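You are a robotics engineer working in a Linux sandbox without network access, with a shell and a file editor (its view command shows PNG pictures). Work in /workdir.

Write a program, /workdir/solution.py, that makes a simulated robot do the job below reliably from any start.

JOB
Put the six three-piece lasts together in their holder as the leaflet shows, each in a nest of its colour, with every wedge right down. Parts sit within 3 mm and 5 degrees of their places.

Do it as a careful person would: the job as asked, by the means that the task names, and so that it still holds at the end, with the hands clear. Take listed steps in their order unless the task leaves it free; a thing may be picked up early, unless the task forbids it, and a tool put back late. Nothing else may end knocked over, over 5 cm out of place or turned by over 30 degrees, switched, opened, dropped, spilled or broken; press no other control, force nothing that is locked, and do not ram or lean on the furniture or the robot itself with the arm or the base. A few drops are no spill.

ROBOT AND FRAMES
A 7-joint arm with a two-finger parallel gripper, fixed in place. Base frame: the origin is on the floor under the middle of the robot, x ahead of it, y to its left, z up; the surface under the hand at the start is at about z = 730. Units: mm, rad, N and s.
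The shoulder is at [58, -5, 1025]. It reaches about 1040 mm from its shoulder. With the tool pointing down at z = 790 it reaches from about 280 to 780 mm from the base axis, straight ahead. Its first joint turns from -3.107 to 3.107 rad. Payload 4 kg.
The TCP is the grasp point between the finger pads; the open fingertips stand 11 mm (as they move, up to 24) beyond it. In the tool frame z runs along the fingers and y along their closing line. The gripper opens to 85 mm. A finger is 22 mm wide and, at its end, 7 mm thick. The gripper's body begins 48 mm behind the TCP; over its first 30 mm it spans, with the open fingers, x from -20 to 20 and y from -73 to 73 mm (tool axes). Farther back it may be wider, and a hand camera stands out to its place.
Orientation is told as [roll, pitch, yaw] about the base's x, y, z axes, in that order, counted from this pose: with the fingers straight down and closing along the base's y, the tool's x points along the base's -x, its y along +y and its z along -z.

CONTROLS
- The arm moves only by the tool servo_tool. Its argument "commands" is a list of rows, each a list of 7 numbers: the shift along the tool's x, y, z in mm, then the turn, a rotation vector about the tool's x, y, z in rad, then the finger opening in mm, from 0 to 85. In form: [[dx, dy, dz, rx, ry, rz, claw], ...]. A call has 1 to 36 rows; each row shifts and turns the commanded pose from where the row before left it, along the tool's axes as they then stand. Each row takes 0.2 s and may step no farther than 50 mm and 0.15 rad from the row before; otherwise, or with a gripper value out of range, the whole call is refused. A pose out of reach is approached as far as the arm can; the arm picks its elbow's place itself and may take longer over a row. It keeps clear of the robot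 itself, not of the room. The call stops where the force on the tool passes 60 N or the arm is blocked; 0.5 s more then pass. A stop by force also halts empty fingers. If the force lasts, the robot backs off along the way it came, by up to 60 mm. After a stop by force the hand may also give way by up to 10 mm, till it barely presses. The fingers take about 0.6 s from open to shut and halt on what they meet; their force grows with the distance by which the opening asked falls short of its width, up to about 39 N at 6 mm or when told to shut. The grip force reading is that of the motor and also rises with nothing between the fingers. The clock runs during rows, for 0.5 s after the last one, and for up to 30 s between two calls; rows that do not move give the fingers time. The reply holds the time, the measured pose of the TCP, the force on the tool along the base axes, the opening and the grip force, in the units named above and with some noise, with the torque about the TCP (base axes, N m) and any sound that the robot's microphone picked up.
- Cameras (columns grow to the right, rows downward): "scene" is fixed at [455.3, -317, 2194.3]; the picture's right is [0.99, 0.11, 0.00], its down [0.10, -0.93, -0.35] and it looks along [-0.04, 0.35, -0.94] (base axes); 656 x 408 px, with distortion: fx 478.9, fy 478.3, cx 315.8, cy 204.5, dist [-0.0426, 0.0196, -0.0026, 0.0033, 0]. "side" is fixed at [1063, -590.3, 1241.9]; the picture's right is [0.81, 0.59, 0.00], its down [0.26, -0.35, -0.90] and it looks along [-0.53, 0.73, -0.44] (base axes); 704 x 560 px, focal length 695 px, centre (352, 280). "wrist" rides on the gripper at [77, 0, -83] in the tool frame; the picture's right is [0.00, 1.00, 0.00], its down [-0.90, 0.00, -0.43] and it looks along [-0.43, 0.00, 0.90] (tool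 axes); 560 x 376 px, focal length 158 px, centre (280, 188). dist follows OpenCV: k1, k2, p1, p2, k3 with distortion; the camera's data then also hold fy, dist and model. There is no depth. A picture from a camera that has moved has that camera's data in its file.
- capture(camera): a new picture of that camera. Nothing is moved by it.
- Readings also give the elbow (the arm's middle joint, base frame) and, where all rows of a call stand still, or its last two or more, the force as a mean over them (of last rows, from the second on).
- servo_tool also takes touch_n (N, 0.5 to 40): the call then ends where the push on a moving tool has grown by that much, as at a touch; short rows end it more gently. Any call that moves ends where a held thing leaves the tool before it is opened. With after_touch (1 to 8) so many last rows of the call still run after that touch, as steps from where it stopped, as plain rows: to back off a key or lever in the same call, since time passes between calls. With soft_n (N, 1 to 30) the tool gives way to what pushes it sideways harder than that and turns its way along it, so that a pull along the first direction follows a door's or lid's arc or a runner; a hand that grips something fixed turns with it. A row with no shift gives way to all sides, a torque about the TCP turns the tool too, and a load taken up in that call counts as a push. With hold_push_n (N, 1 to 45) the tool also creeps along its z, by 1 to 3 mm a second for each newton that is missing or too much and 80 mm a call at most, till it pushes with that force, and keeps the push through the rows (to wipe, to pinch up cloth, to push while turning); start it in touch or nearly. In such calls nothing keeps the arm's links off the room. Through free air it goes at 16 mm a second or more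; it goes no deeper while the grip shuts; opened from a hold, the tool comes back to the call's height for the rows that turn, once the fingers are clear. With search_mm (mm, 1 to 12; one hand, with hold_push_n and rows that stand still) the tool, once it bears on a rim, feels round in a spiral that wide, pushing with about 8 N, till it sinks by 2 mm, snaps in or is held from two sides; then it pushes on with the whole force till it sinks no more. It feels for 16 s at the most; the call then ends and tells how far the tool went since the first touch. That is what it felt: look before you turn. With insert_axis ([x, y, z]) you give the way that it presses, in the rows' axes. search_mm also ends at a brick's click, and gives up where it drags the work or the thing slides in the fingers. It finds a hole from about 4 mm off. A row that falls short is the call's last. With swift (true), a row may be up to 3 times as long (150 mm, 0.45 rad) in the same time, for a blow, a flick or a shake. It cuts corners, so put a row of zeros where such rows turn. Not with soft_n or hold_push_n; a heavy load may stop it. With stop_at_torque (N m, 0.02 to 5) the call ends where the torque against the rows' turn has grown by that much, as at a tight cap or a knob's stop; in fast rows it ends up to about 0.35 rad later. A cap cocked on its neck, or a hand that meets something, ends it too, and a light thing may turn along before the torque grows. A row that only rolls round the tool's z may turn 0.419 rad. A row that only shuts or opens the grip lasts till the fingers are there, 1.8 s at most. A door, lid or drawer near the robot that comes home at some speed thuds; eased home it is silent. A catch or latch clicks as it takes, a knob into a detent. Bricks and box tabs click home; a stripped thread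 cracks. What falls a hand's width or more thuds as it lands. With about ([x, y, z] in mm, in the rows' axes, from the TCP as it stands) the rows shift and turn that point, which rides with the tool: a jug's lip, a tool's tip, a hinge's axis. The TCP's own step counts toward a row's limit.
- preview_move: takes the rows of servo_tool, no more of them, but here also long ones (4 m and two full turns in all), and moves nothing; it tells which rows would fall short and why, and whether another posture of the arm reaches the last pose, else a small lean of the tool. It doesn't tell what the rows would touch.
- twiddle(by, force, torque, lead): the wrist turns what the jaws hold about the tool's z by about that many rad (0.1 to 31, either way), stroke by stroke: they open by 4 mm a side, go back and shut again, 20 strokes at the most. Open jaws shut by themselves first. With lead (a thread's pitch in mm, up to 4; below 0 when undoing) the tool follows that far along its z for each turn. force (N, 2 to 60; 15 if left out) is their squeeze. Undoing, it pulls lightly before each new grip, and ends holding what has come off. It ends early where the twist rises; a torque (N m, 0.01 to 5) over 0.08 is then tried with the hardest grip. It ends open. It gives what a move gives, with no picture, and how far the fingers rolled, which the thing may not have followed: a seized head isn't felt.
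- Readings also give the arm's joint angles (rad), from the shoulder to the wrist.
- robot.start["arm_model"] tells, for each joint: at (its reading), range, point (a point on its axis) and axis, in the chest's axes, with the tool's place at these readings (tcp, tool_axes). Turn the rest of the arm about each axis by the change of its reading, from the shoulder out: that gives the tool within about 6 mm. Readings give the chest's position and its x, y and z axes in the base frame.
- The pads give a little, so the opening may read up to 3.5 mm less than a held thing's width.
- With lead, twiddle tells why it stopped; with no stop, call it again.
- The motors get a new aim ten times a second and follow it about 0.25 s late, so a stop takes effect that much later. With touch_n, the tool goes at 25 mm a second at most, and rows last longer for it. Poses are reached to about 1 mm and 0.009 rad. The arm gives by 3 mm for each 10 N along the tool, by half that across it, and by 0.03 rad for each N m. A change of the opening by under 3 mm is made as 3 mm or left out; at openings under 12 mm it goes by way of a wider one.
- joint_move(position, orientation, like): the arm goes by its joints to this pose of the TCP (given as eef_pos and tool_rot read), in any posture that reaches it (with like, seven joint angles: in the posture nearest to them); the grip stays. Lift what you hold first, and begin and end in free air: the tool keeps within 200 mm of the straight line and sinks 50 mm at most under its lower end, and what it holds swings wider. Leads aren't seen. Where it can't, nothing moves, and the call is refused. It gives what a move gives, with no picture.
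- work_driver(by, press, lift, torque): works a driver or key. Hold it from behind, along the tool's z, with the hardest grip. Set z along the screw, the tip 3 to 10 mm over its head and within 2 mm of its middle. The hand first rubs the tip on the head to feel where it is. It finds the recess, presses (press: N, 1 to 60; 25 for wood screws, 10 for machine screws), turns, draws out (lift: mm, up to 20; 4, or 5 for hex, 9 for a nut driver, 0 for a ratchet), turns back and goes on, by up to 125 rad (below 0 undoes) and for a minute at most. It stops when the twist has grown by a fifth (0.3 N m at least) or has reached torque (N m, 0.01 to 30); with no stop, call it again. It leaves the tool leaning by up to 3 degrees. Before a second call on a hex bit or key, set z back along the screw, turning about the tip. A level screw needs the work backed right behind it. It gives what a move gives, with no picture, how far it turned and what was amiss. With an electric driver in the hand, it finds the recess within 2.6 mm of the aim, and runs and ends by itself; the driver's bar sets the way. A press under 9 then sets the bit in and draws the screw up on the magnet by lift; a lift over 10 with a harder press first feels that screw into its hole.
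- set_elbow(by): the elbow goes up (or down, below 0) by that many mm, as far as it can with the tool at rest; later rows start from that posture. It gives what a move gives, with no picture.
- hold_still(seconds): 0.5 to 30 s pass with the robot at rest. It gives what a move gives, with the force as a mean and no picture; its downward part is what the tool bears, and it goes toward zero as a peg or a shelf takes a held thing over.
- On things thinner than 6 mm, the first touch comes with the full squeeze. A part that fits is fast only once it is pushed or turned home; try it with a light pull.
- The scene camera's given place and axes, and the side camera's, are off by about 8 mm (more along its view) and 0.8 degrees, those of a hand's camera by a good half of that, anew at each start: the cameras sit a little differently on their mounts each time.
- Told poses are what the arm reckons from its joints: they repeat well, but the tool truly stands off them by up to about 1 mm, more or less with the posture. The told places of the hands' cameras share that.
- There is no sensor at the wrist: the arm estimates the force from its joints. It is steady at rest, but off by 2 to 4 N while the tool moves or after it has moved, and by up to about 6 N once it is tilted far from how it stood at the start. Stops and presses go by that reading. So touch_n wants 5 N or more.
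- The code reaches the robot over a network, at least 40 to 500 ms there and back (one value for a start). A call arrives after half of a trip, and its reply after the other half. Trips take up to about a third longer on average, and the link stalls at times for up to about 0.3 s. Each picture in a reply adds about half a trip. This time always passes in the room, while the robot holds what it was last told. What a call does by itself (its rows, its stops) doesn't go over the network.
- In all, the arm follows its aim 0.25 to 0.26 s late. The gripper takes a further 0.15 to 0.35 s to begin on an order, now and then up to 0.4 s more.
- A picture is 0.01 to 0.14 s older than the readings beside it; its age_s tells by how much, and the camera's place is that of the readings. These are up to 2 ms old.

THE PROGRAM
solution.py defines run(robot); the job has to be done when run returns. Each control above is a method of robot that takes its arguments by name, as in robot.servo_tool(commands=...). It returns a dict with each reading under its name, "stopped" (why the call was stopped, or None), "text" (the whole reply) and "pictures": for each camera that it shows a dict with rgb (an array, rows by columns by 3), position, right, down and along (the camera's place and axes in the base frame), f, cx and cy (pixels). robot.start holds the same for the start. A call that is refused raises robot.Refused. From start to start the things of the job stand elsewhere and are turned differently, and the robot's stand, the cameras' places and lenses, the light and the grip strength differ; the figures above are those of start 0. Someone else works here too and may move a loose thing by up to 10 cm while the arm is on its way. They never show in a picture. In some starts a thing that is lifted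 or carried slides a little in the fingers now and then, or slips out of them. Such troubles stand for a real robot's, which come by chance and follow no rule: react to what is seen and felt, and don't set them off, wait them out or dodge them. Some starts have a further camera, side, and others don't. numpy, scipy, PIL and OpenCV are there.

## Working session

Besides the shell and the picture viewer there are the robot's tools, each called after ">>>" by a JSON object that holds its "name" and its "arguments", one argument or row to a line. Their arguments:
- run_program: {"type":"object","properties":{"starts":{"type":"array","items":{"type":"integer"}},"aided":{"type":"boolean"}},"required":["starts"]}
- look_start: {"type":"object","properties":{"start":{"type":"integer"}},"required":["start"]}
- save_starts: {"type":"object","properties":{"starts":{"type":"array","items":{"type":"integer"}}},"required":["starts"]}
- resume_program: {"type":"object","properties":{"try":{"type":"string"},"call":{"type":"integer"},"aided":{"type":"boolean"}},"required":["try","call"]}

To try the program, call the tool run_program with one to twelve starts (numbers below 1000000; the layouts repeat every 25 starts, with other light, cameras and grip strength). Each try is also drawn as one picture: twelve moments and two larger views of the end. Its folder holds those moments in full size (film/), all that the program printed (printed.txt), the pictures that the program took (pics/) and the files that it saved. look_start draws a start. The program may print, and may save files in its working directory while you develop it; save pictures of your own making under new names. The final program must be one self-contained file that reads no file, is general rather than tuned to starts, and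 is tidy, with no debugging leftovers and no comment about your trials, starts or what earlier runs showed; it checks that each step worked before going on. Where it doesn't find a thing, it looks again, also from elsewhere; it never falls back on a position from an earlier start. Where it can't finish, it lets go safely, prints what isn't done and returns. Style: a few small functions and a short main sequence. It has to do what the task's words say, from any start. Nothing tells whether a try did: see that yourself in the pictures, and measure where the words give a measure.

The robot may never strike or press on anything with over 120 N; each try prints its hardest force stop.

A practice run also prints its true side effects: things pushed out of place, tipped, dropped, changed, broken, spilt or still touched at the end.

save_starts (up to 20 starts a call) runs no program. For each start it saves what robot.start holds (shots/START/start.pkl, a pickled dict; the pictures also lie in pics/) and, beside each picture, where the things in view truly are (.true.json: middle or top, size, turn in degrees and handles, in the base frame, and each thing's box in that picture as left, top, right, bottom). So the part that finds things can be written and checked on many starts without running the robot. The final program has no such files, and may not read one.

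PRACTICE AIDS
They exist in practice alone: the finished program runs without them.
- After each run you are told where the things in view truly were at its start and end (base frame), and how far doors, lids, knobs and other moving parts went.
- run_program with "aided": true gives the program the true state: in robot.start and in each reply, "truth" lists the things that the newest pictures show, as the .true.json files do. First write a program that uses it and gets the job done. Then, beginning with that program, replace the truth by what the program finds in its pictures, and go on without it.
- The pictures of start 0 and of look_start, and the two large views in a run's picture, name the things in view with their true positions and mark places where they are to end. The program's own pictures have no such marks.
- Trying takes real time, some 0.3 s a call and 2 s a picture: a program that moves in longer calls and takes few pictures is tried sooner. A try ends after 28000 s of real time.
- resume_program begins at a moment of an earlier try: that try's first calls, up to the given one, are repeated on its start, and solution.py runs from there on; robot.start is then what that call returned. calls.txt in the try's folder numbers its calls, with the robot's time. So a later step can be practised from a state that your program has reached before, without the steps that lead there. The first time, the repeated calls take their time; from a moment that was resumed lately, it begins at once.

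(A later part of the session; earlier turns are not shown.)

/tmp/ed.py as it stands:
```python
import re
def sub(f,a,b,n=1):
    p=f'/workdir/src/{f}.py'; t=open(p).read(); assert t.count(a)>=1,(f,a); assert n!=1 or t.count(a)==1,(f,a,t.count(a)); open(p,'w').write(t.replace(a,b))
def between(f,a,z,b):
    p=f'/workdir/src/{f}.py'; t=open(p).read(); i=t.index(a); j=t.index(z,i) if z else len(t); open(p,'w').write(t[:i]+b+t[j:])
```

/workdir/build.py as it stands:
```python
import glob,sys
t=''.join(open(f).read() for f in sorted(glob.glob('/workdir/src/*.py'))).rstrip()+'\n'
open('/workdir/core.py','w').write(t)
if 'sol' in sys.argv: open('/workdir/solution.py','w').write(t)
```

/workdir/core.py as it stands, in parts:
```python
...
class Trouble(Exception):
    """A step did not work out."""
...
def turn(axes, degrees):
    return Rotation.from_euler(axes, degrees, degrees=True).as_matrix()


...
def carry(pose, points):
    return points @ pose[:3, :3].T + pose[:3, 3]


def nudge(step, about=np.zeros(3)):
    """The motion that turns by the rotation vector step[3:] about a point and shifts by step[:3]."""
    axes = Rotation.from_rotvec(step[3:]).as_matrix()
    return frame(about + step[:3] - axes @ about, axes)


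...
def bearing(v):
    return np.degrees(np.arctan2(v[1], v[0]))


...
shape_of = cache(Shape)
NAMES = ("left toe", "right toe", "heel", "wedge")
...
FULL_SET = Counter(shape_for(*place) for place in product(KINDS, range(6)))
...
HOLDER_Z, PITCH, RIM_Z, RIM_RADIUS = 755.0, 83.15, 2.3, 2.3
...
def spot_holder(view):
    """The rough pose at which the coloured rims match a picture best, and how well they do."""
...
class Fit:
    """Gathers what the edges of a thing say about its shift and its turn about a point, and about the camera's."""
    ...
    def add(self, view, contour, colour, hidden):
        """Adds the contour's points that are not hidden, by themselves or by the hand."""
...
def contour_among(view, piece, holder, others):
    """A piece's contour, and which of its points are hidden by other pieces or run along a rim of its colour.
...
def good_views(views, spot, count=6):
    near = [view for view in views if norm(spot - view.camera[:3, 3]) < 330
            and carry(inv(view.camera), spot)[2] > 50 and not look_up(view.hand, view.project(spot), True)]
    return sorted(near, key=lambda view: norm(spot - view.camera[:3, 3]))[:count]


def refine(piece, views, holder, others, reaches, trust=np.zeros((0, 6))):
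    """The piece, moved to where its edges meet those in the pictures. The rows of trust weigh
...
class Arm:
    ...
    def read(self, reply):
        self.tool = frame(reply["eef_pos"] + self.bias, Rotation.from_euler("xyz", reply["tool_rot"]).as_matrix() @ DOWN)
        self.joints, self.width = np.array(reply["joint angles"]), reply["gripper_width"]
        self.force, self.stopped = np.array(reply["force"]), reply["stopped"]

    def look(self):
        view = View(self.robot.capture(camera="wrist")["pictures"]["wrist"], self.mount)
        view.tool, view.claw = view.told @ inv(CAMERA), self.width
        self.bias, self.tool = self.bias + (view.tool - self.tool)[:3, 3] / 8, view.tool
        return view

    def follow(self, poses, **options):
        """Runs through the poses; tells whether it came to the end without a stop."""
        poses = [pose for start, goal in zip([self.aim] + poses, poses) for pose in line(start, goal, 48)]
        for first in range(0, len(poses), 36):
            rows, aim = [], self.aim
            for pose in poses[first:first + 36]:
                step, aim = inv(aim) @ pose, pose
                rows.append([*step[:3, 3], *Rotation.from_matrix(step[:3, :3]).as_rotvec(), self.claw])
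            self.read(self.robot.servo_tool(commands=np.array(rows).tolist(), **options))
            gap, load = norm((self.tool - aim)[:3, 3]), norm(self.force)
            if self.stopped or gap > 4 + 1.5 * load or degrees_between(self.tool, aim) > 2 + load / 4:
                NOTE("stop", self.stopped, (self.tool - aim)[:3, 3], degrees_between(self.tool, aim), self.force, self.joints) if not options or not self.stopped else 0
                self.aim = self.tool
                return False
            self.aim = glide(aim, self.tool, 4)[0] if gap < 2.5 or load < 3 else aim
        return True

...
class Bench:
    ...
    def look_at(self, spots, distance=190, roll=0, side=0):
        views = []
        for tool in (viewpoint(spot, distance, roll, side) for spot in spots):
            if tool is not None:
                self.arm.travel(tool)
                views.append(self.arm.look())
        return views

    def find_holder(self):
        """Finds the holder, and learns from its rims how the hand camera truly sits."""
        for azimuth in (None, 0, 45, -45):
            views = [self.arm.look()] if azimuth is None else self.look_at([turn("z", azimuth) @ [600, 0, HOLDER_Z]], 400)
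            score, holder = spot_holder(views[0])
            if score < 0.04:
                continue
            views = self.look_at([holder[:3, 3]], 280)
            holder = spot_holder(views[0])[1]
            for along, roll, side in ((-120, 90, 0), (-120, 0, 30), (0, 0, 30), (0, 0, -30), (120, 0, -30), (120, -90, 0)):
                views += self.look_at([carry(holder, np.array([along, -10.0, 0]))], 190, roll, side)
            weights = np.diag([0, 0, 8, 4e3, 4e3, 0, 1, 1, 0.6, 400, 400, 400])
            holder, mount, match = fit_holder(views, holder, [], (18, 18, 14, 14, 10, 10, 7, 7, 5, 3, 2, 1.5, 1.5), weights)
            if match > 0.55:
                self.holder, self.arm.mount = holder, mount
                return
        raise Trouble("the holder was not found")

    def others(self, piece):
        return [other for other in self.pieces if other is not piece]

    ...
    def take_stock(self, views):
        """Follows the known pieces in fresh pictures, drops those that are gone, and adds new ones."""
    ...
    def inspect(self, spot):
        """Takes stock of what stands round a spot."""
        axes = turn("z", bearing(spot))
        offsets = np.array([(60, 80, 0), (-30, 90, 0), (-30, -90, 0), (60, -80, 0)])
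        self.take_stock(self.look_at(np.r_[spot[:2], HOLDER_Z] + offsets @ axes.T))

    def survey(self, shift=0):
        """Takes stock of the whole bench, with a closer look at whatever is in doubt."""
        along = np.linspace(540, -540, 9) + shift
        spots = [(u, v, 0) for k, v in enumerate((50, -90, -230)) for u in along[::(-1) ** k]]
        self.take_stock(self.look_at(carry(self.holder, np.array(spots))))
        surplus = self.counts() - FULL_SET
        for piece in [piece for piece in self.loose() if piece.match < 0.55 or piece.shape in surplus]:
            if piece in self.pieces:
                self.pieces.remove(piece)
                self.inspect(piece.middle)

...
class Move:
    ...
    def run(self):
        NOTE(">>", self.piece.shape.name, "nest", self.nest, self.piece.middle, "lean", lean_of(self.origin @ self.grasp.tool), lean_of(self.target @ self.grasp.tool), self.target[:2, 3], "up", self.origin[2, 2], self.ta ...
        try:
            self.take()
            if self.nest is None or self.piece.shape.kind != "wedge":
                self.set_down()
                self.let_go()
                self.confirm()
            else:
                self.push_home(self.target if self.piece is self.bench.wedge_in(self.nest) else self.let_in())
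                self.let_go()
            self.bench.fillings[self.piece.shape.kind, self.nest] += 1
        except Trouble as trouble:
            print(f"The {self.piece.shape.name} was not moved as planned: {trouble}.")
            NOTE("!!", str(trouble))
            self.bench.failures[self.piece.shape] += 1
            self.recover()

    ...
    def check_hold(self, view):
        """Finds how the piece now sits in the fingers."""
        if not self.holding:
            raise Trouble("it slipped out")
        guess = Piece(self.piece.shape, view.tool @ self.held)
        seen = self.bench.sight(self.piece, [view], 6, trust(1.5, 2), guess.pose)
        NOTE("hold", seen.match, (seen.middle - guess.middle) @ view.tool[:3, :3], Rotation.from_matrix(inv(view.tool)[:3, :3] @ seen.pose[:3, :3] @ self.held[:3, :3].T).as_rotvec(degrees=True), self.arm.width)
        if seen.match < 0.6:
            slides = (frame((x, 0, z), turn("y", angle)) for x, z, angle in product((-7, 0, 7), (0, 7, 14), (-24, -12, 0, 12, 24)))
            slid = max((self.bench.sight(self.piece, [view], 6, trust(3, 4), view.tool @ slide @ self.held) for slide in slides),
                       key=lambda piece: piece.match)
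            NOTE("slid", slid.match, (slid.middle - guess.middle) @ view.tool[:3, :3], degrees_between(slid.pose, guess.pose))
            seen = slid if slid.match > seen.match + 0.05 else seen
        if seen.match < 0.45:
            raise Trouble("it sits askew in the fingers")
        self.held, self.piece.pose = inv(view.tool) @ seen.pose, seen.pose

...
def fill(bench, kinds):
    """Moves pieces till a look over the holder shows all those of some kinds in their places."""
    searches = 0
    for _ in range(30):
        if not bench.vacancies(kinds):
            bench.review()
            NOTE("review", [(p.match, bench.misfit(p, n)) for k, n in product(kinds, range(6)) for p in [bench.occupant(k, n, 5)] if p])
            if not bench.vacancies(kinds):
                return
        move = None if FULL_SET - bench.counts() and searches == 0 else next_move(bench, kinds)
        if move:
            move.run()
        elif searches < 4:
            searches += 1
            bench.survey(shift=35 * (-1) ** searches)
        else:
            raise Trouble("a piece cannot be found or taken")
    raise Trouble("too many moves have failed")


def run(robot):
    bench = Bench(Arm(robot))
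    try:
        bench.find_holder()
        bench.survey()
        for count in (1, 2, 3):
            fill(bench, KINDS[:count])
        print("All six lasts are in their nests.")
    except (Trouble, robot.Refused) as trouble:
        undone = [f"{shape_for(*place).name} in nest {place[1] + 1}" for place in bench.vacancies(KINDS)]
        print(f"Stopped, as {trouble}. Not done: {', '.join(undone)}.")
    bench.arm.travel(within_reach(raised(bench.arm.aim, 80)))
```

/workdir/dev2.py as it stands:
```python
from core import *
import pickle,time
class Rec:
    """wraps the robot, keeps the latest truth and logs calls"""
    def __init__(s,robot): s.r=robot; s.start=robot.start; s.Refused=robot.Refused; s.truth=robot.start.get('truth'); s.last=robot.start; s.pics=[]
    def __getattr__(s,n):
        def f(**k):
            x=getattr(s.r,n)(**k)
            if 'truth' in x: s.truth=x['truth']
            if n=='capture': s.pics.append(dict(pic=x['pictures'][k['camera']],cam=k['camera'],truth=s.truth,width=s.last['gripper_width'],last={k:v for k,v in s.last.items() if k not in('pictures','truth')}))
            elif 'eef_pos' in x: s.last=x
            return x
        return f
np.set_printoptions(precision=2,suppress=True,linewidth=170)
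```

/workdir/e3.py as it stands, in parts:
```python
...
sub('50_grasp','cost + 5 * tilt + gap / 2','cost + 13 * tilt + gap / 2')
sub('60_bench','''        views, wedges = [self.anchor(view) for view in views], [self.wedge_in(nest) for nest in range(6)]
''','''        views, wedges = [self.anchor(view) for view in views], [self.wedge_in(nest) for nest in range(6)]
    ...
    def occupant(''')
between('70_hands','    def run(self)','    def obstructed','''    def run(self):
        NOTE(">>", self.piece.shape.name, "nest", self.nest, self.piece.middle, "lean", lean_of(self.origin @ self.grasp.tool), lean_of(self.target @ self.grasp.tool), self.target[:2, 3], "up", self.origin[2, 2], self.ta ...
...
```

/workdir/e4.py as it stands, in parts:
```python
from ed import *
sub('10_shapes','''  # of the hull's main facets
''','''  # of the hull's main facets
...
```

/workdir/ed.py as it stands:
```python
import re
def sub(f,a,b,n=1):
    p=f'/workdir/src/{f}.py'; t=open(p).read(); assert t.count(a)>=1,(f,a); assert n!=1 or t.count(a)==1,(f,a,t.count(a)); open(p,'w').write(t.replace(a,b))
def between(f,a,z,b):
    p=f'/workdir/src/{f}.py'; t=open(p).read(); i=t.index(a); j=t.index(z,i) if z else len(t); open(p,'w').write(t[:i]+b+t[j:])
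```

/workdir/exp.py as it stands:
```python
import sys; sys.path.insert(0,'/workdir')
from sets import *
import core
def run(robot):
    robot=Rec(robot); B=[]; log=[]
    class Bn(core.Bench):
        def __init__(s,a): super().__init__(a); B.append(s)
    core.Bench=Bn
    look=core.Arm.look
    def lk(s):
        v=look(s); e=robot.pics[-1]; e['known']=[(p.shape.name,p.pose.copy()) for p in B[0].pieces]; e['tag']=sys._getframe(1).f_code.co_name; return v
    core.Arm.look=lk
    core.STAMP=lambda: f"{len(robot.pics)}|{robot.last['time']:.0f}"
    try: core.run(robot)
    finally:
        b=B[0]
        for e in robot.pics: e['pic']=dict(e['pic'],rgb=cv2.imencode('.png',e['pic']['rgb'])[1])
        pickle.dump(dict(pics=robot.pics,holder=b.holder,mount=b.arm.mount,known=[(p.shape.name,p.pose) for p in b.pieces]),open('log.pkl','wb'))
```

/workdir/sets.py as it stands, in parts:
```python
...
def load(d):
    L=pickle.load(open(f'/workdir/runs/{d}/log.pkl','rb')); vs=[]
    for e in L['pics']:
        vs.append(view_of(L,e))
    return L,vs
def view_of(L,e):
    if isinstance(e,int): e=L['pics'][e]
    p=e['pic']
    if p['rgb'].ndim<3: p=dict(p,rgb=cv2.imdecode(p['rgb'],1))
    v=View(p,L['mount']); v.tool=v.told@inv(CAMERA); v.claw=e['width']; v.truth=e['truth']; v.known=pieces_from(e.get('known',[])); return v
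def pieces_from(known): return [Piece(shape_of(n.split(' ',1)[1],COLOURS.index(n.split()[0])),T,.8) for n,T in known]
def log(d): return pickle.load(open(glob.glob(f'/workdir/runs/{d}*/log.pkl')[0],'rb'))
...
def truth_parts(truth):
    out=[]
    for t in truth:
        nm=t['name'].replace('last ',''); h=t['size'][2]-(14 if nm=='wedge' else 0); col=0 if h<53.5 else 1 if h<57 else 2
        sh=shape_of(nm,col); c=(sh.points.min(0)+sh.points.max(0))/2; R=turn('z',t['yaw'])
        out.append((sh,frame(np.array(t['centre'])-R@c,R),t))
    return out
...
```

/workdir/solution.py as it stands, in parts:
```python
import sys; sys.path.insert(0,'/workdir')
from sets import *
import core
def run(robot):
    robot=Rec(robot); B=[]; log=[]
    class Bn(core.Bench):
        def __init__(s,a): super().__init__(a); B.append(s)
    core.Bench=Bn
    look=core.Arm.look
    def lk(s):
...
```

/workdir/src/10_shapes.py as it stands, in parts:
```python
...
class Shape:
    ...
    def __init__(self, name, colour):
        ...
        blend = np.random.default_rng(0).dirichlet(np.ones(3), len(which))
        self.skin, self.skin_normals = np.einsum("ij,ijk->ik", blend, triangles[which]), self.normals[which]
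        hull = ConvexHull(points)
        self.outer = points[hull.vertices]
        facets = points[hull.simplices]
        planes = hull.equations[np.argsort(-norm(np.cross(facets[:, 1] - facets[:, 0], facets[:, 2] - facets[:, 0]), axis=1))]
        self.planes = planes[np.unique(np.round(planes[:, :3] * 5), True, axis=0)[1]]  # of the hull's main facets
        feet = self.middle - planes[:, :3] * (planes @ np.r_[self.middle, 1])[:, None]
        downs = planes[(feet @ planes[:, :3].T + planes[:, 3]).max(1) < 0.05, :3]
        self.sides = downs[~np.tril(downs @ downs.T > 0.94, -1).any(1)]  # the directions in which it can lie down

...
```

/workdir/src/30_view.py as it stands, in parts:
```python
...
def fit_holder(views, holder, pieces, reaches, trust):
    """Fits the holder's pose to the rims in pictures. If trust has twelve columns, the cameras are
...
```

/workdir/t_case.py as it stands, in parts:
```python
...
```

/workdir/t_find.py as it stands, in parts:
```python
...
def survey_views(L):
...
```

```bash
cd /workdir && cat > e5.py <<'E'
from ed import *
sub('10_shapes','.max(1) < 0.05, :3]','.max(1) < 0.2, :3]')
sub('40_arm','''            self.read(self.robot.servo_tool(commands=np.array(rows).tolist(), **options))
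''','''            reply = self.robot.servo_tool(commands=np.array(rows).tolist(), **options)
            if "left the tool" in str(reply["stopped"]):  # the fingers need a moment to shut on nothing
                reply = {**self.robot.hold_still(seconds=1.5), "stopped": reply["stopped"]}
            self.read(reply)
''')
sub('60_bench','''        axes = turn("z", bearing(spot))
''','''        axes = turn("z", bearing(spot) + 25 * (self.failures.total() % 3 - 1))
''')
sub('70_hands','seen.match + 0.05','seen.match + 0.07')
sub('70_hands','''        except Trouble as trouble:''','''        except (Trouble, self.arm.robot.Refused) as trouble:''')
sub('80_main','range(30)','range(45)')
E
python3 e5.py && python3 build.py && export OMP_NUM_THREADS=1 OPENBLAS_NUM_THREADS=1; python3 -c "
from dev2 import *
for n in NAMES: print(n,shape_of(n,0).sides.round(1).tolist())"
(python3 t_find.py 016_start0 016_start2 016_start5 016_start7 016_start10 > /tmp/a.txt 2>&1 &  python3 t_find.py 016_start16 018_start4 018_start8 018_start18 > /tmp/b.txt 2>&1; wait); cat /tmp/a.txt /tmp/b.txt | cut -c1-150
```

```text
left toe [[-0.0, -1.0, 0.0], [0.0, -0.0, -1.0], [0.9, -0.0, 0.3], [-0.5, 0.6, 0.7], [-0.1, 0.6, 0.7], [-0.8, -0.2, -0.6], [0.2, 1.0, -0.2], [-0.8, 0.4, -0.5]]
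right toe [[-0.0, -1.0, 0.0], [0.0, -0.0, -1.0], [-0.9, -0.0, 0.3], [0.5, 0.6, 0.7], [0.1, 0.6, 0.7], [0.8, -0.2, -0.6], [-0.2, 1.0, -0.2], [0.8, 0.4, -0.5]]
heel [[0.0, 1.0, 0.0], [-0.0, -0.0, -1.0], [-0.0, -0.0, 1.0], [0.4, -0.9, 0.3], [-0.4, -0.9, 0.3]]
wedge [[-1.0, -0.0, 0.3], [1.0, 0.0, 0.3], [0.3, 0.9, -0.0], [-0.3, 0.9, -0.0], [-0.3, -0.9, -0.0], [0.3, -0.9, -0.0], [-1.0, 0.0, -0.1], [1.0, -0.0, -0.1], [0.0, 0.0, -1.0], [-0.0, -0.0, 1.0]]
016_start0 27 18 18s
green left toe    m 0.80 [5.8 8.3] sup 0.79 alt 0.49 v4 [-0.9  0.7 -0.3] yaw -0.5 tilt 12.1/12
green right toe   m 0.81 [6.8 8.2] sup 0.78 alt 0.55 v6 [-1.   0.7  0.1] yaw -0.4 tilt 0.2/0
yellow right toe  m 0.82 [7.  8.4] sup 0.76 alt 0.54 v6 [-1.7 -0.   0.1] yaw -0.9 tilt 14.3/14
yellow left toe   m 0.78 [5.5 8.2] sup 0.77 alt 0.55 v4 [-0.4 -0.1  0.2] yaw 0.9 tilt 0.6/0
blue left toe     m 0.72 [7.  7.3] sup 0.59 alt 0.53 v6 [-0.9 -0.3 -0.1] yaw 0.1 tilt 0.3/0
  min [71.8 71.8 72.  72.2 72.5 73.6] sup 0.36346095761620606
016_start2 27 18 29s
green left toe    m 0.78 [5.8 8.2] sup 0.70 alt 0.52 v5 [ 2.2  1.6 -0.6] yaw -0.5 tilt 0.2/0
green right toe   m 0.72 [7.  7.2] sup 0.59 alt 0.57 v6 [ 2.6 -0.9 -0.5] yaw -0.8 tilt 0.1/0
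green wedge       m 0.65 [5.8 7. ] sup 0.37 alt 0.29 v6 [ 2.5  0.1 -1. ] yaw -1.2 tilt 0.1/0
green wedge       m 0.69 [6.6 7.1] sup 0.41 alt 0.21 v6 [ 2.7  0.6 -1.3] yaw -0.8 tilt 0.1/0
yellow left toe   m 0.79 [7.3 8.1] sup 0.65 alt 0.50 v4 [0.7 0.  0.6] yaw 0.8 tilt 10.4/10
yellow wedge      m 0.66 [6.1 6.9] sup 0.39 alt 0.24 v5 [ 2.5  0.1 -1.3] yaw -0.9 tilt 0.5/0
blue wedge        m 0.65 [5.7 7.1] sup 0.37 alt 0.29 v6 no truth
blue wedge        m 0.67 [6.3 7. ] sup 0.40 alt 0.22 v6 [ 2.5 -0.  -1.3] yaw -1.4 tilt 0.3/0
  min [64.6 64.8 65.5 66.9 68.7 70.7] sup 0.371217322056503
016_start5 27 18 66s
green left toe    m 0.64 [5.4 6.6] sup 0.64 alt 0.46 v4 [-4.2  0.8  0.9] yaw -1.9 tilt 0.7/0
green right toe   m 0.69 [6.9 6.9] sup 0.59 alt 0.52 v5 [-2.1  2.2  0.3] yaw -0.0 tilt 0.2/0
green heel        m 0.59 [4.8 6.2] sup 0.64 alt 0.46 v6 [-2.5 -1.   1.5] yaw 2.9 tilt 94.0/93
green wedge       m 0.59 [6.  5.8] sup 0.38 alt 0.28 v6 [-3.5  1.2  0.8] yaw -2.6 tilt 0.3/0
green wedge       m 0.58 [6.4 5.3] sup 0.38 alt 0.35 v6 [-2.8  1.9  0.4] yaw -3.2 tilt 0.7/0
yellow left toe   m 0.78 [6.6 8. ] sup 0.67 alt 0.48 v6 [-2.1  2.4  1.1] yaw -0.8 tilt 12.0/11
yellow right toe  m 0.62 [5.4 6.5] sup 0.66 alt 0.41 v6 [-1.9  0.9  0.8] yaw -2.4 tilt 2.0/0
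yellow heel       m 0.68 [6.7 6.9] sup 0.60 alt 0.36 v6 [-1.1  1.8 -0. ] yaw -1.1 tilt 0.3/0
yellow heel       m 0.66 [7.  6.5] sup 0.60 alt 0.36 v6 [-2.2  0.4  1.2] yaw -1.4 tilt 1.1/0
yellow wedge      m 0.65 [6.4 6.5] sup 0.42 alt 0.33 v6 [-1.9  0.9  0.7] yaw -0.9 tilt 0.8/0
yellow wedge      m 0.61 [5.9 6.2] sup 0.40 alt 0.35 v6 [-2.8  1.6  0.6] yaw -2.1 tilt 0.6/0
blue right toe    m 0.64 [7.8 6. ] sup 0.64 alt 0.53 v6 [-2.8  0.9  0.6] yaw -0.0 tilt 0.8/0
blue heel         m 0.70 [6.7 7.1] sup 0.58 alt 0.48 v6 [-4.  -1.   1.3] yaw -0.0 tilt 91.6/92
blue heel         m 0.70 [7.3 6.8] sup 0.51 alt 0.43 v5 no truth
blue wedge        m 0.56 [6.2 5.2] sup 0.39 alt 0.30 v6 no truth
blue wedge        m 0.62 [6.2 6.2] sup 0.39 alt 0.28 v5 [-1.3  0.8  0.6] yaw -0.8 tilt 1.3/0
  min [56.3 58.1 58.8 59.3 60.9 61.8] sup 0.3818820967798581
016_start7 27 18 22s
green left toe    m 0.72 [6.8 7.3] sup 0.55 alt 0.56 v6 [-0.2  1.8  1. ] yaw 0.7 tilt 17.0/17
green wedge       m 0.69 [6.7 7. ] sup 0.39 alt 0.20 v6 [-0.9  1.6  0.7] yaw 0.9 tilt 0.4/0
green wedge       m 0.69 [6.5 7.2] sup 0.39 alt 0.24 v6 [-0.8  1.2  0.4] yaw 0.3 tilt 0.3/0
yellow left toe   m 0.79 [6.9 8. ] sup 0.80 alt 0.53 v6 [-1.   2.1  0.8] yaw -0.1 tilt 0.6/0
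yellow right toe  m 0.80 [7.3 8.2] sup 0.67 alt 0.56 v6 [-0.9  0.9  0.9] yaw -0.1 tilt 0.3/0
blue right toe    m 0.75 [7.6 7.5] sup 0.63 alt 0.55 v5 [-0.3  0.9  0.5] yaw 0.6 tilt 0.5/0
blue heel         m 0.89 [6.7 9.1] sup 0.83 alt 0.36 v4 no truth
blue left toe     m 0.77 [7.2 8. ] sup 0.49 alt 0.67 v3 [-0.4  2.   0.5] yaw 0.8 tilt 0.3/0
blue wedge        m 0.69 [6.3 7.3] sup 0.41 alt 0.27 v6 no truth
blue wedge        m 0.70 [6.3 7.5] sup 0.39 alt 0.19 v6 [-0.7  1.8  0.9] yaw 0.1 tilt 0.6/0
  min [68.7 69.1 69.2 69.6 70.4 71.6] sup 0.3907258205336959
016_start10 27 18 26s
green right toe   m 0.67 [5.8 6.8] sup 0.82 alt 0.43 v5 [ 0.8 -2.3  1.1] yaw -1.5 tilt 0.6/0
green left toe    m 0.77 [7.1 7.8] sup 0.58 alt 0.54 v5 [ 1.3 -0.9  0.4] yaw 0.3 tilt 0.4/0
green wedge       m 0.60 [5.9 6.1] sup 0.40 alt 0.23 v6 [ 0.9 -1.7  0.1] yaw 1.7 tilt 0.3/0
green wedge       m 0.60 [6.3 5.7] sup 0.39 alt 0.20 v6 [ 1.2 -1.1 -0.3] yaw 1.1 tilt 0.7/0
yellow left toe   m 0.80 [5.9 8.1] sup 0.83 alt 0.54 v5 [ 0.7 -2.5  1.2] yaw -1.0 tilt 0.9/0
yellow right toe  m 0.75 [6.  7.9] sup 0.63 alt 0.51 v4 [ 1.3 -0.9  0.5] yaw 0.1 tilt 0.5/0
yellow heel       m 0.78 [7.4 8.1] sup 0.43 alt 0.47 v4 [ 0.8 -1.2 -0.1] yaw 0.6 tilt 105.6/106
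yellow wedge      m 0.66 [6.  6.9] sup 0.46 alt 0.21 v5 [ 0.5 -1.2  0.1] yaw 1.7 tilt 0.4/0
blue left toe     m 0.74 [6.  7.9] sup 0.57 alt 0.53 v6 [ 0.2 -1.9  0.5] yaw -0.0 tilt 0.6/0
blue wedge        m 0.68 [6.  7.4] sup 0.40 alt 0.28 v6 no truth
  min [59.9 60.1 65.7 67.4 67.9 70.9] sup 0.3914655905164251
016_start16 27 17 31s
green left toe    m 0.75 [6.6 8. ] sup 0.51 alt 0.58 v6 [-1.   1.6  1. ] yaw 0.7 tilt 10.1/10
green wedge       m 0.63 [6.5 6.1] sup 0.38 alt 0.22 v6 [-0.8  1.9  0.2] yaw 1.3 tilt 0.5/0
green wedge       m 0.64 [6.9 6.1] sup 0.37 alt 0.25 v6 [-1.1  1.5 -0.2] yaw 1.6 tilt 0.5/0
yellow left toe   m 0.75 [6.9 7.7] sup 0.57 alt 0.33 v6 [-0.8  1.6  0.5] yaw 0.8 tilt 10.7/11
blue left toe     m 0.81 [8.3 8. ] sup 0.60 alt 0.58 v5 [-0.4  2.5  0.5] yaw 0.1 tilt 0.1/0
blue right toe    m 0.73 [7.  7.4] sup 0.63 alt 0.54 v6 [-0.6  1.7  0.9] yaw 1.1 tilt 0.5/0
blue wedge        m 0.66 [6.6 6.5] sup 0.37 alt 0.30 v6 no truth
  min [62.9 64.4 65.6 70.6 73.  73.6] sup 0.37123525144373
018_start4 27 18 19s
green right toe   m 0.72 [6.6 7.4] sup 0.64 alt 0.46 v6 [-0.6  0.5  0.5] yaw -0.2 tilt 11.1/11
green left toe    m 0.81 [6.8 8.6] sup 0.59 alt 0.55 v6 [-1.1  1.1  0.4] yaw -0.6 tilt 0.2/0
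green wedge       m 0.66 [6.6 6.7] sup 0.38 alt 0.22 v6 [-0.5  0.1  0.3] yaw 0.0 tilt 0.6/0
yellow left toe   m 0.83 [8.  8.4] sup 0.54 alt 0.41 v4 [-0.6  0.1  1. ] yaw -0.3 tilt 10.5/11
blue left toe     m 0.77 [6.9 7.9] sup 0.58 alt 0.56 v4 [-0.9  0.   0.2] yaw 0.0 tilt 0.3/0
  min [66.4 70.6 71.9 72.5 73.  73.4] sup 0.37376008724119614
018_start8 27 18 19s
green left toe    m 0.83 [6.6 8.6] sup 0.78 alt 0.58 v4 [-1.1  0.3  0.5] yaw -0.2 tilt 9.2/9
green right toe   m 0.81 [7.6 8.2] sup 0.61 alt 0.57 v6 [-1.3 -0.2 -0.1] yaw 0.3 tilt 0.3/0
green heel        m 0.80 [7.6 8.2] sup 0.52 alt 0.50 v6 [-0.8  0.4  0. ] yaw 0.6 tilt 0.2/0
yellow left toe   m 0.80 [7.3 8.5] sup 0.46 alt 0.65 v3 [-1.8  0.8  0.4] yaw 0.5 tilt 0.2/0
blue left toe     m 0.83 [7.5 8.6] sup 0.59 alt 0.59 v4 [-0.8  0.1  0.1] yaw 0.4 tilt 0.3/0
blue right toe    m 0.82 [8.4 8.2] sup 0.61 alt 0.63 v6 [-0.4  0.8  0. ] yaw -0.8 tilt 0.1/0
  min [74.  74.1 75.  76.  76.6 79.3] sup 0.38168424772892406
018_start18 27 18 34s
green right toe   m 0.75 [6.  7.8] sup 0.71 alt 0.54 v5 [0.7 0.8 0.3] yaw -0.1 tilt 0.5/0
green heel        m 0.66 [5.7 7. ] sup 0.55 alt 0.33 v6 [1.3 2.  0.2] yaw -0.4 tilt 17.5/18
green heel        m 0.66 [6.4 6.7] sup 0.56 alt 0.31 v5 [ 1.6  0.9 -0.2] yaw -1.1 tilt 0.8/0
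green wedge       m 0.59 [5.2 6.4] sup 0.39 alt 0.22 v6 [1.4 1.  0.1] yaw 1.3 tilt 1.3/0
green wedge       m 0.58 [5.7 5.9] sup 0.38 alt 0.21 v6 [ 1.5  1.9 -0.1] yaw -0.0 tilt 0.2/0
yellow left toe   m 0.68 [5.2 7.7] sup 0.51 alt 0.46 v6 [1.8 2.4 1.1] yaw -0.3 tilt 0.8/0
yellow right toe  m 0.66 [5.2 7. ] sup 0.67 alt 0.55 v5 [0.8 1.7 0.6] yaw 0.2 tilt 0.5/0
yellow wedge      m 0.66 [6.1 6.9] sup 0.39 alt 0.28 v6 [ 0.9  1.  -0.2] yaw 0.3 tilt 0.4/0
yellow wedge      m 0.63 [5.7 6.8] sup 0.39 alt 0.27 v5 [ 1.2  1.8 -0.2] yaw 0.2 tilt 0.5/0
blue right toe    m 0.68 [5.6 7.1] sup 0.68 alt 0.50 v6 [1.5 0.9 0.5] yaw -0.6 tilt 0.6/0
blue heel         m 0.68 [5.4 7.2] sup 0.60 alt 0.32 v6 [1.9 1.9 0.1] yaw -0.8 tilt 0.8/0
blue heel         m 0.69 [5.7 7.4] sup 0.53 alt 0.38 v5 no truth
blue wedge        m 0.64 [5.4 7.2] sup 0.39 alt 0.27 v6 no truth
blue wedge        m 0.68 [5.7 7.5] sup 0.44 alt 0.28 v6 [ 1.8  1.2 -0.3] yaw -0.5 tilt 0.7/0
  min [58.3 58.9 63.3 64.4 65.7 66. ] sup 0.37621582763072736
```

```bash
cd /workdir && export OMP_NUM_THREADS=1 OPENBLAS_NUM_THREADS=1; python3 - <<'E'
from t_find import *
L=log('016_start16'); P=pieces_from(pickle.load(open('runs/016_start16/found.pkl','rb')))
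print([s.name for s in FULL_SET-Counter(p.shape for p in P)], len(L['pics'][35]['known']))
for d in ('016_start5','018_start18','016_start10','016_start2'):
    L=log(d); P=pieces_from(pickle.load(open(f'runs/{d}/found.pkl','rb'))); vs=survey_views(L); H=L['holder']
    def rep(vs,H):
        Q=[refine(p,good_views(vs,p.middle),H,[q for q in P if q is not p],(3,2,1.5,1.5)) for p in P]
        tr=truth_parts(vs[-1].truth); e=[]
        for p in Q:
            c=carry(p.pose,(p.shape.points.min(0)+p.shape.points.max(0))/2); sh,T,t=min(tr,key=lambda q:norm(c-q[2]['centre']))
            if norm(c-t['centre'])<10: e.append(c-t['centre'])
        print('  ',np.mean([p.match for p in Q]).round(3),min(p.match for p in Q).round(2),np.mean(e,0),np.std(e,0)); return Q
    print(d,L['mount'][:3,3],Rotation.from_matrix(L['mount'][:3,:3]).as_rotvec(degrees=True)); rep(vs,H)
    cal=[view_of(L,k) for k in range(1,8)]
    weights = np.diag([0, 0, 8, 4e3, 4e3, 0, 1, 1, 0.6, 400, 400, 400])
    H2,m,match=fit_holder(cal+vs,H,P,(3,3,2,2,1.5,1.5),weights); print('  ',m[:3,3],Rotation.from_matrix(m[:3,:3]).as_rotvec(degrees=True),match,(H2-H)[:3,3]); rep(vs,H2)
    # with the pieces
    moved=np.zeros(6)
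    for it in range(6):
        A=np.zeros((6,6)); b=np.zeros(6); Q=[]
        for p in P:
            fit=Fit(p.middle,2.0)
            for v in good_views(vs,p.middle,8):
                c,h=contour_among(v,p,H2,[q for q in P if q is not p]); fit.add(v,c,p.shape.colour,h)
            J=np.vstack(fit.rows); r=np.concatenate(fit.misses); N=J.T@J+np.eye(12)*1e-3; g=J.T@r
            K=np.linalg.solve(N[:6,:6],np.c_[N[:6,6:],g[:6]]); A+=N[6:,6:]-N[6:,:6]@K[:,:6]; b+=g[6:]-N[6:,:6]@K[:,6]; Q.append((p,K))
        st=np.linalg.solve(A,b); moved+=st
        for p,K in Q: p.pose=nudge(K[:,6]-K[:,:6]@st,p.middle)@p.pose
        for v in vs: v.camera=v.camera@nudge(st)
    print('  ',moved[:3],np.degrees(moved[3:])); rep(vs,H2)
E
```

```text
['green heel'] 17
016_start5 [ 3.5  -1.87 -2.55] [ 0.16 -0.27 -0.19]
   0.656 0.56 [-2.52  1.06  0.73] [0.83 0.96 0.39]
   [ 0.25 -0.08 -0.29] [ 0.01 -0.13  0.29] 0.7165748954625714 [ 0.09 -0.12  0.35]
   0.78 0.7 [-2.51  0.88  1.01] [0.61 0.75 0.25]
   [-0.8  -0.54  0.78] [-0.   -0.03 -0.05]
   0.782 0.71 [-2.8   1.67 -0.  ] [0.94 0.93 0.27]
018_start18 [-4.4   2.19  1.75] [-0.14  0.2  -0.43]
   0.672 0.58 [1.32 1.5  0.14] [0.38 0.5  0.37]
   [-0.24  0.03 -0.12] [ 0.02  0.07 -0.02] 0.7801140641911762 [-0.01  0.02  0.34]
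   0.679 0.58 [1.38 1.56 0.24] [0.37 0.49 0.32]
   [-0.11 -0.04 -0.38] [-0.21  0.08  0.01]
   0.685 0.58 [1.1  1.17 0.76] [0.39 0.45 0.21]
016_start10 [-0.98 -1.87 -1.4 ] [ 0.03  0.13 -0.32]
   0.726 0.6 [ 0.92 -1.42  0.32] [0.36 0.53 0.37]
   [-0.23  0.06 -0.13] [ 0.04  0.07 -0.05] 0.7603312874712695 [0.03 0.05 0.29]
   0.738 0.63 [ 0.99 -1.34  0.44] [0.29 0.53 0.38]
   [ 0.68 -0.63 -0.29] [-0.13 -0.02  0.01]
   0.741 0.63 [ 1.48 -1.6   0.44] [0.4  0.79 0.36]
016_start2 [-2.71  2.19  2.8 ] [ 0.04  0.26 -0.04]
   0.722 0.64 [ 2.41  0.39 -0.85] [0.58 0.64 0.51]
   [-0.11  0.3   0.12] [0.08 0.01 0.07] 0.7944513905608287 [-0.02 -0.01  0.06]
   0.727 0.65 [ 2.33  0.41 -0.82] [0.61 0.61 0.53]
   [-0.33  1.3  -0.44] [-0.19  0.05 -0.  ]
   0.734 0.65 [1.12 1.01 0.68] [0.49 0.5  0.26]
```

```bash
cd /workdir && cat > e6.py <<'E'
from ed import *
between('60_bench','    def find_holder','    def others','''    def calibrate(self, views, holder, reaches):
        """Learns from the rims where the holder stands and how the hand camera truly sits. Gives the match."""
        weights = np.diag([0, 0, 8, 4e3, 4e3, 0, 1, 1, 0.6, 400, 400, 400])
        self.holder, change, match = fit_holder(views, holder, [], reaches, weights)
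        self.arm.mount = self.arm.mount @ change
        return match

    def find_holder(self):
        """Finds the holder, and gives the pictures taken of it."""
        for azimuth in (None, 0, 45, -45):
            self.arm.mount = np.eye(4)
            views = [self.arm.look()] if azimuth is None else self.look_at([turn("z", azimuth) @ [600, 0, HOLDER_Z]], 400)
            score, holder = spot_holder(views[0])
            if score < 0.04:
                continue
            views = self.look_at([holder[:3, 3]], 280)
            holder = spot_holder(views[0])[1]
            for along, roll, side in ((-120, 90, 0), (-120, 0, 30), (0, 0, 30), (0, 0, -30), (120, 0, -30), (120, -90, 0)):
                views += self.look_at([carry(holder, np.array([along, -10.0, 0]))], 190, roll, side)
            if self.calibrate(views, holder, (18, 18, 14, 14, 10, 10, 7, 7, 5, 3, 2, 1.5, 1.5)) > 0.55:
                return views
        raise Trouble("the holder was not found")

''')
between('60_bench','    def survey','        surplus','''    def survey(self, shift=0, of_holder=None):
        """Takes stock of the whole bench, with a closer look at whatever is in doubt.
        Together with pictures of the empty holder, the new ones make the calibration finer."""
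        along = np.linspace(540, -540, 9) + shift
        spots = [(u, v, 0) for k, v in enumerate((50, -90, -230)) for u in along[::(-1) ** k]]
        views = self.look_at(carry(self.holder, np.array(spots)))
        if of_holder:
            self.calibrate(of_holder + views, self.holder, (4, 3, 3, 2, 2, 1.5, 1.5))
        self.take_stock(views)
''')
sub('80_main','''        bench.find_holder()
        bench.survey()
''','''        bench.survey(of_holder=bench.find_holder())
''')
E
python3 e6.py && python3 build.py && cp exp.py solution.py
```

```text
(no output)
```

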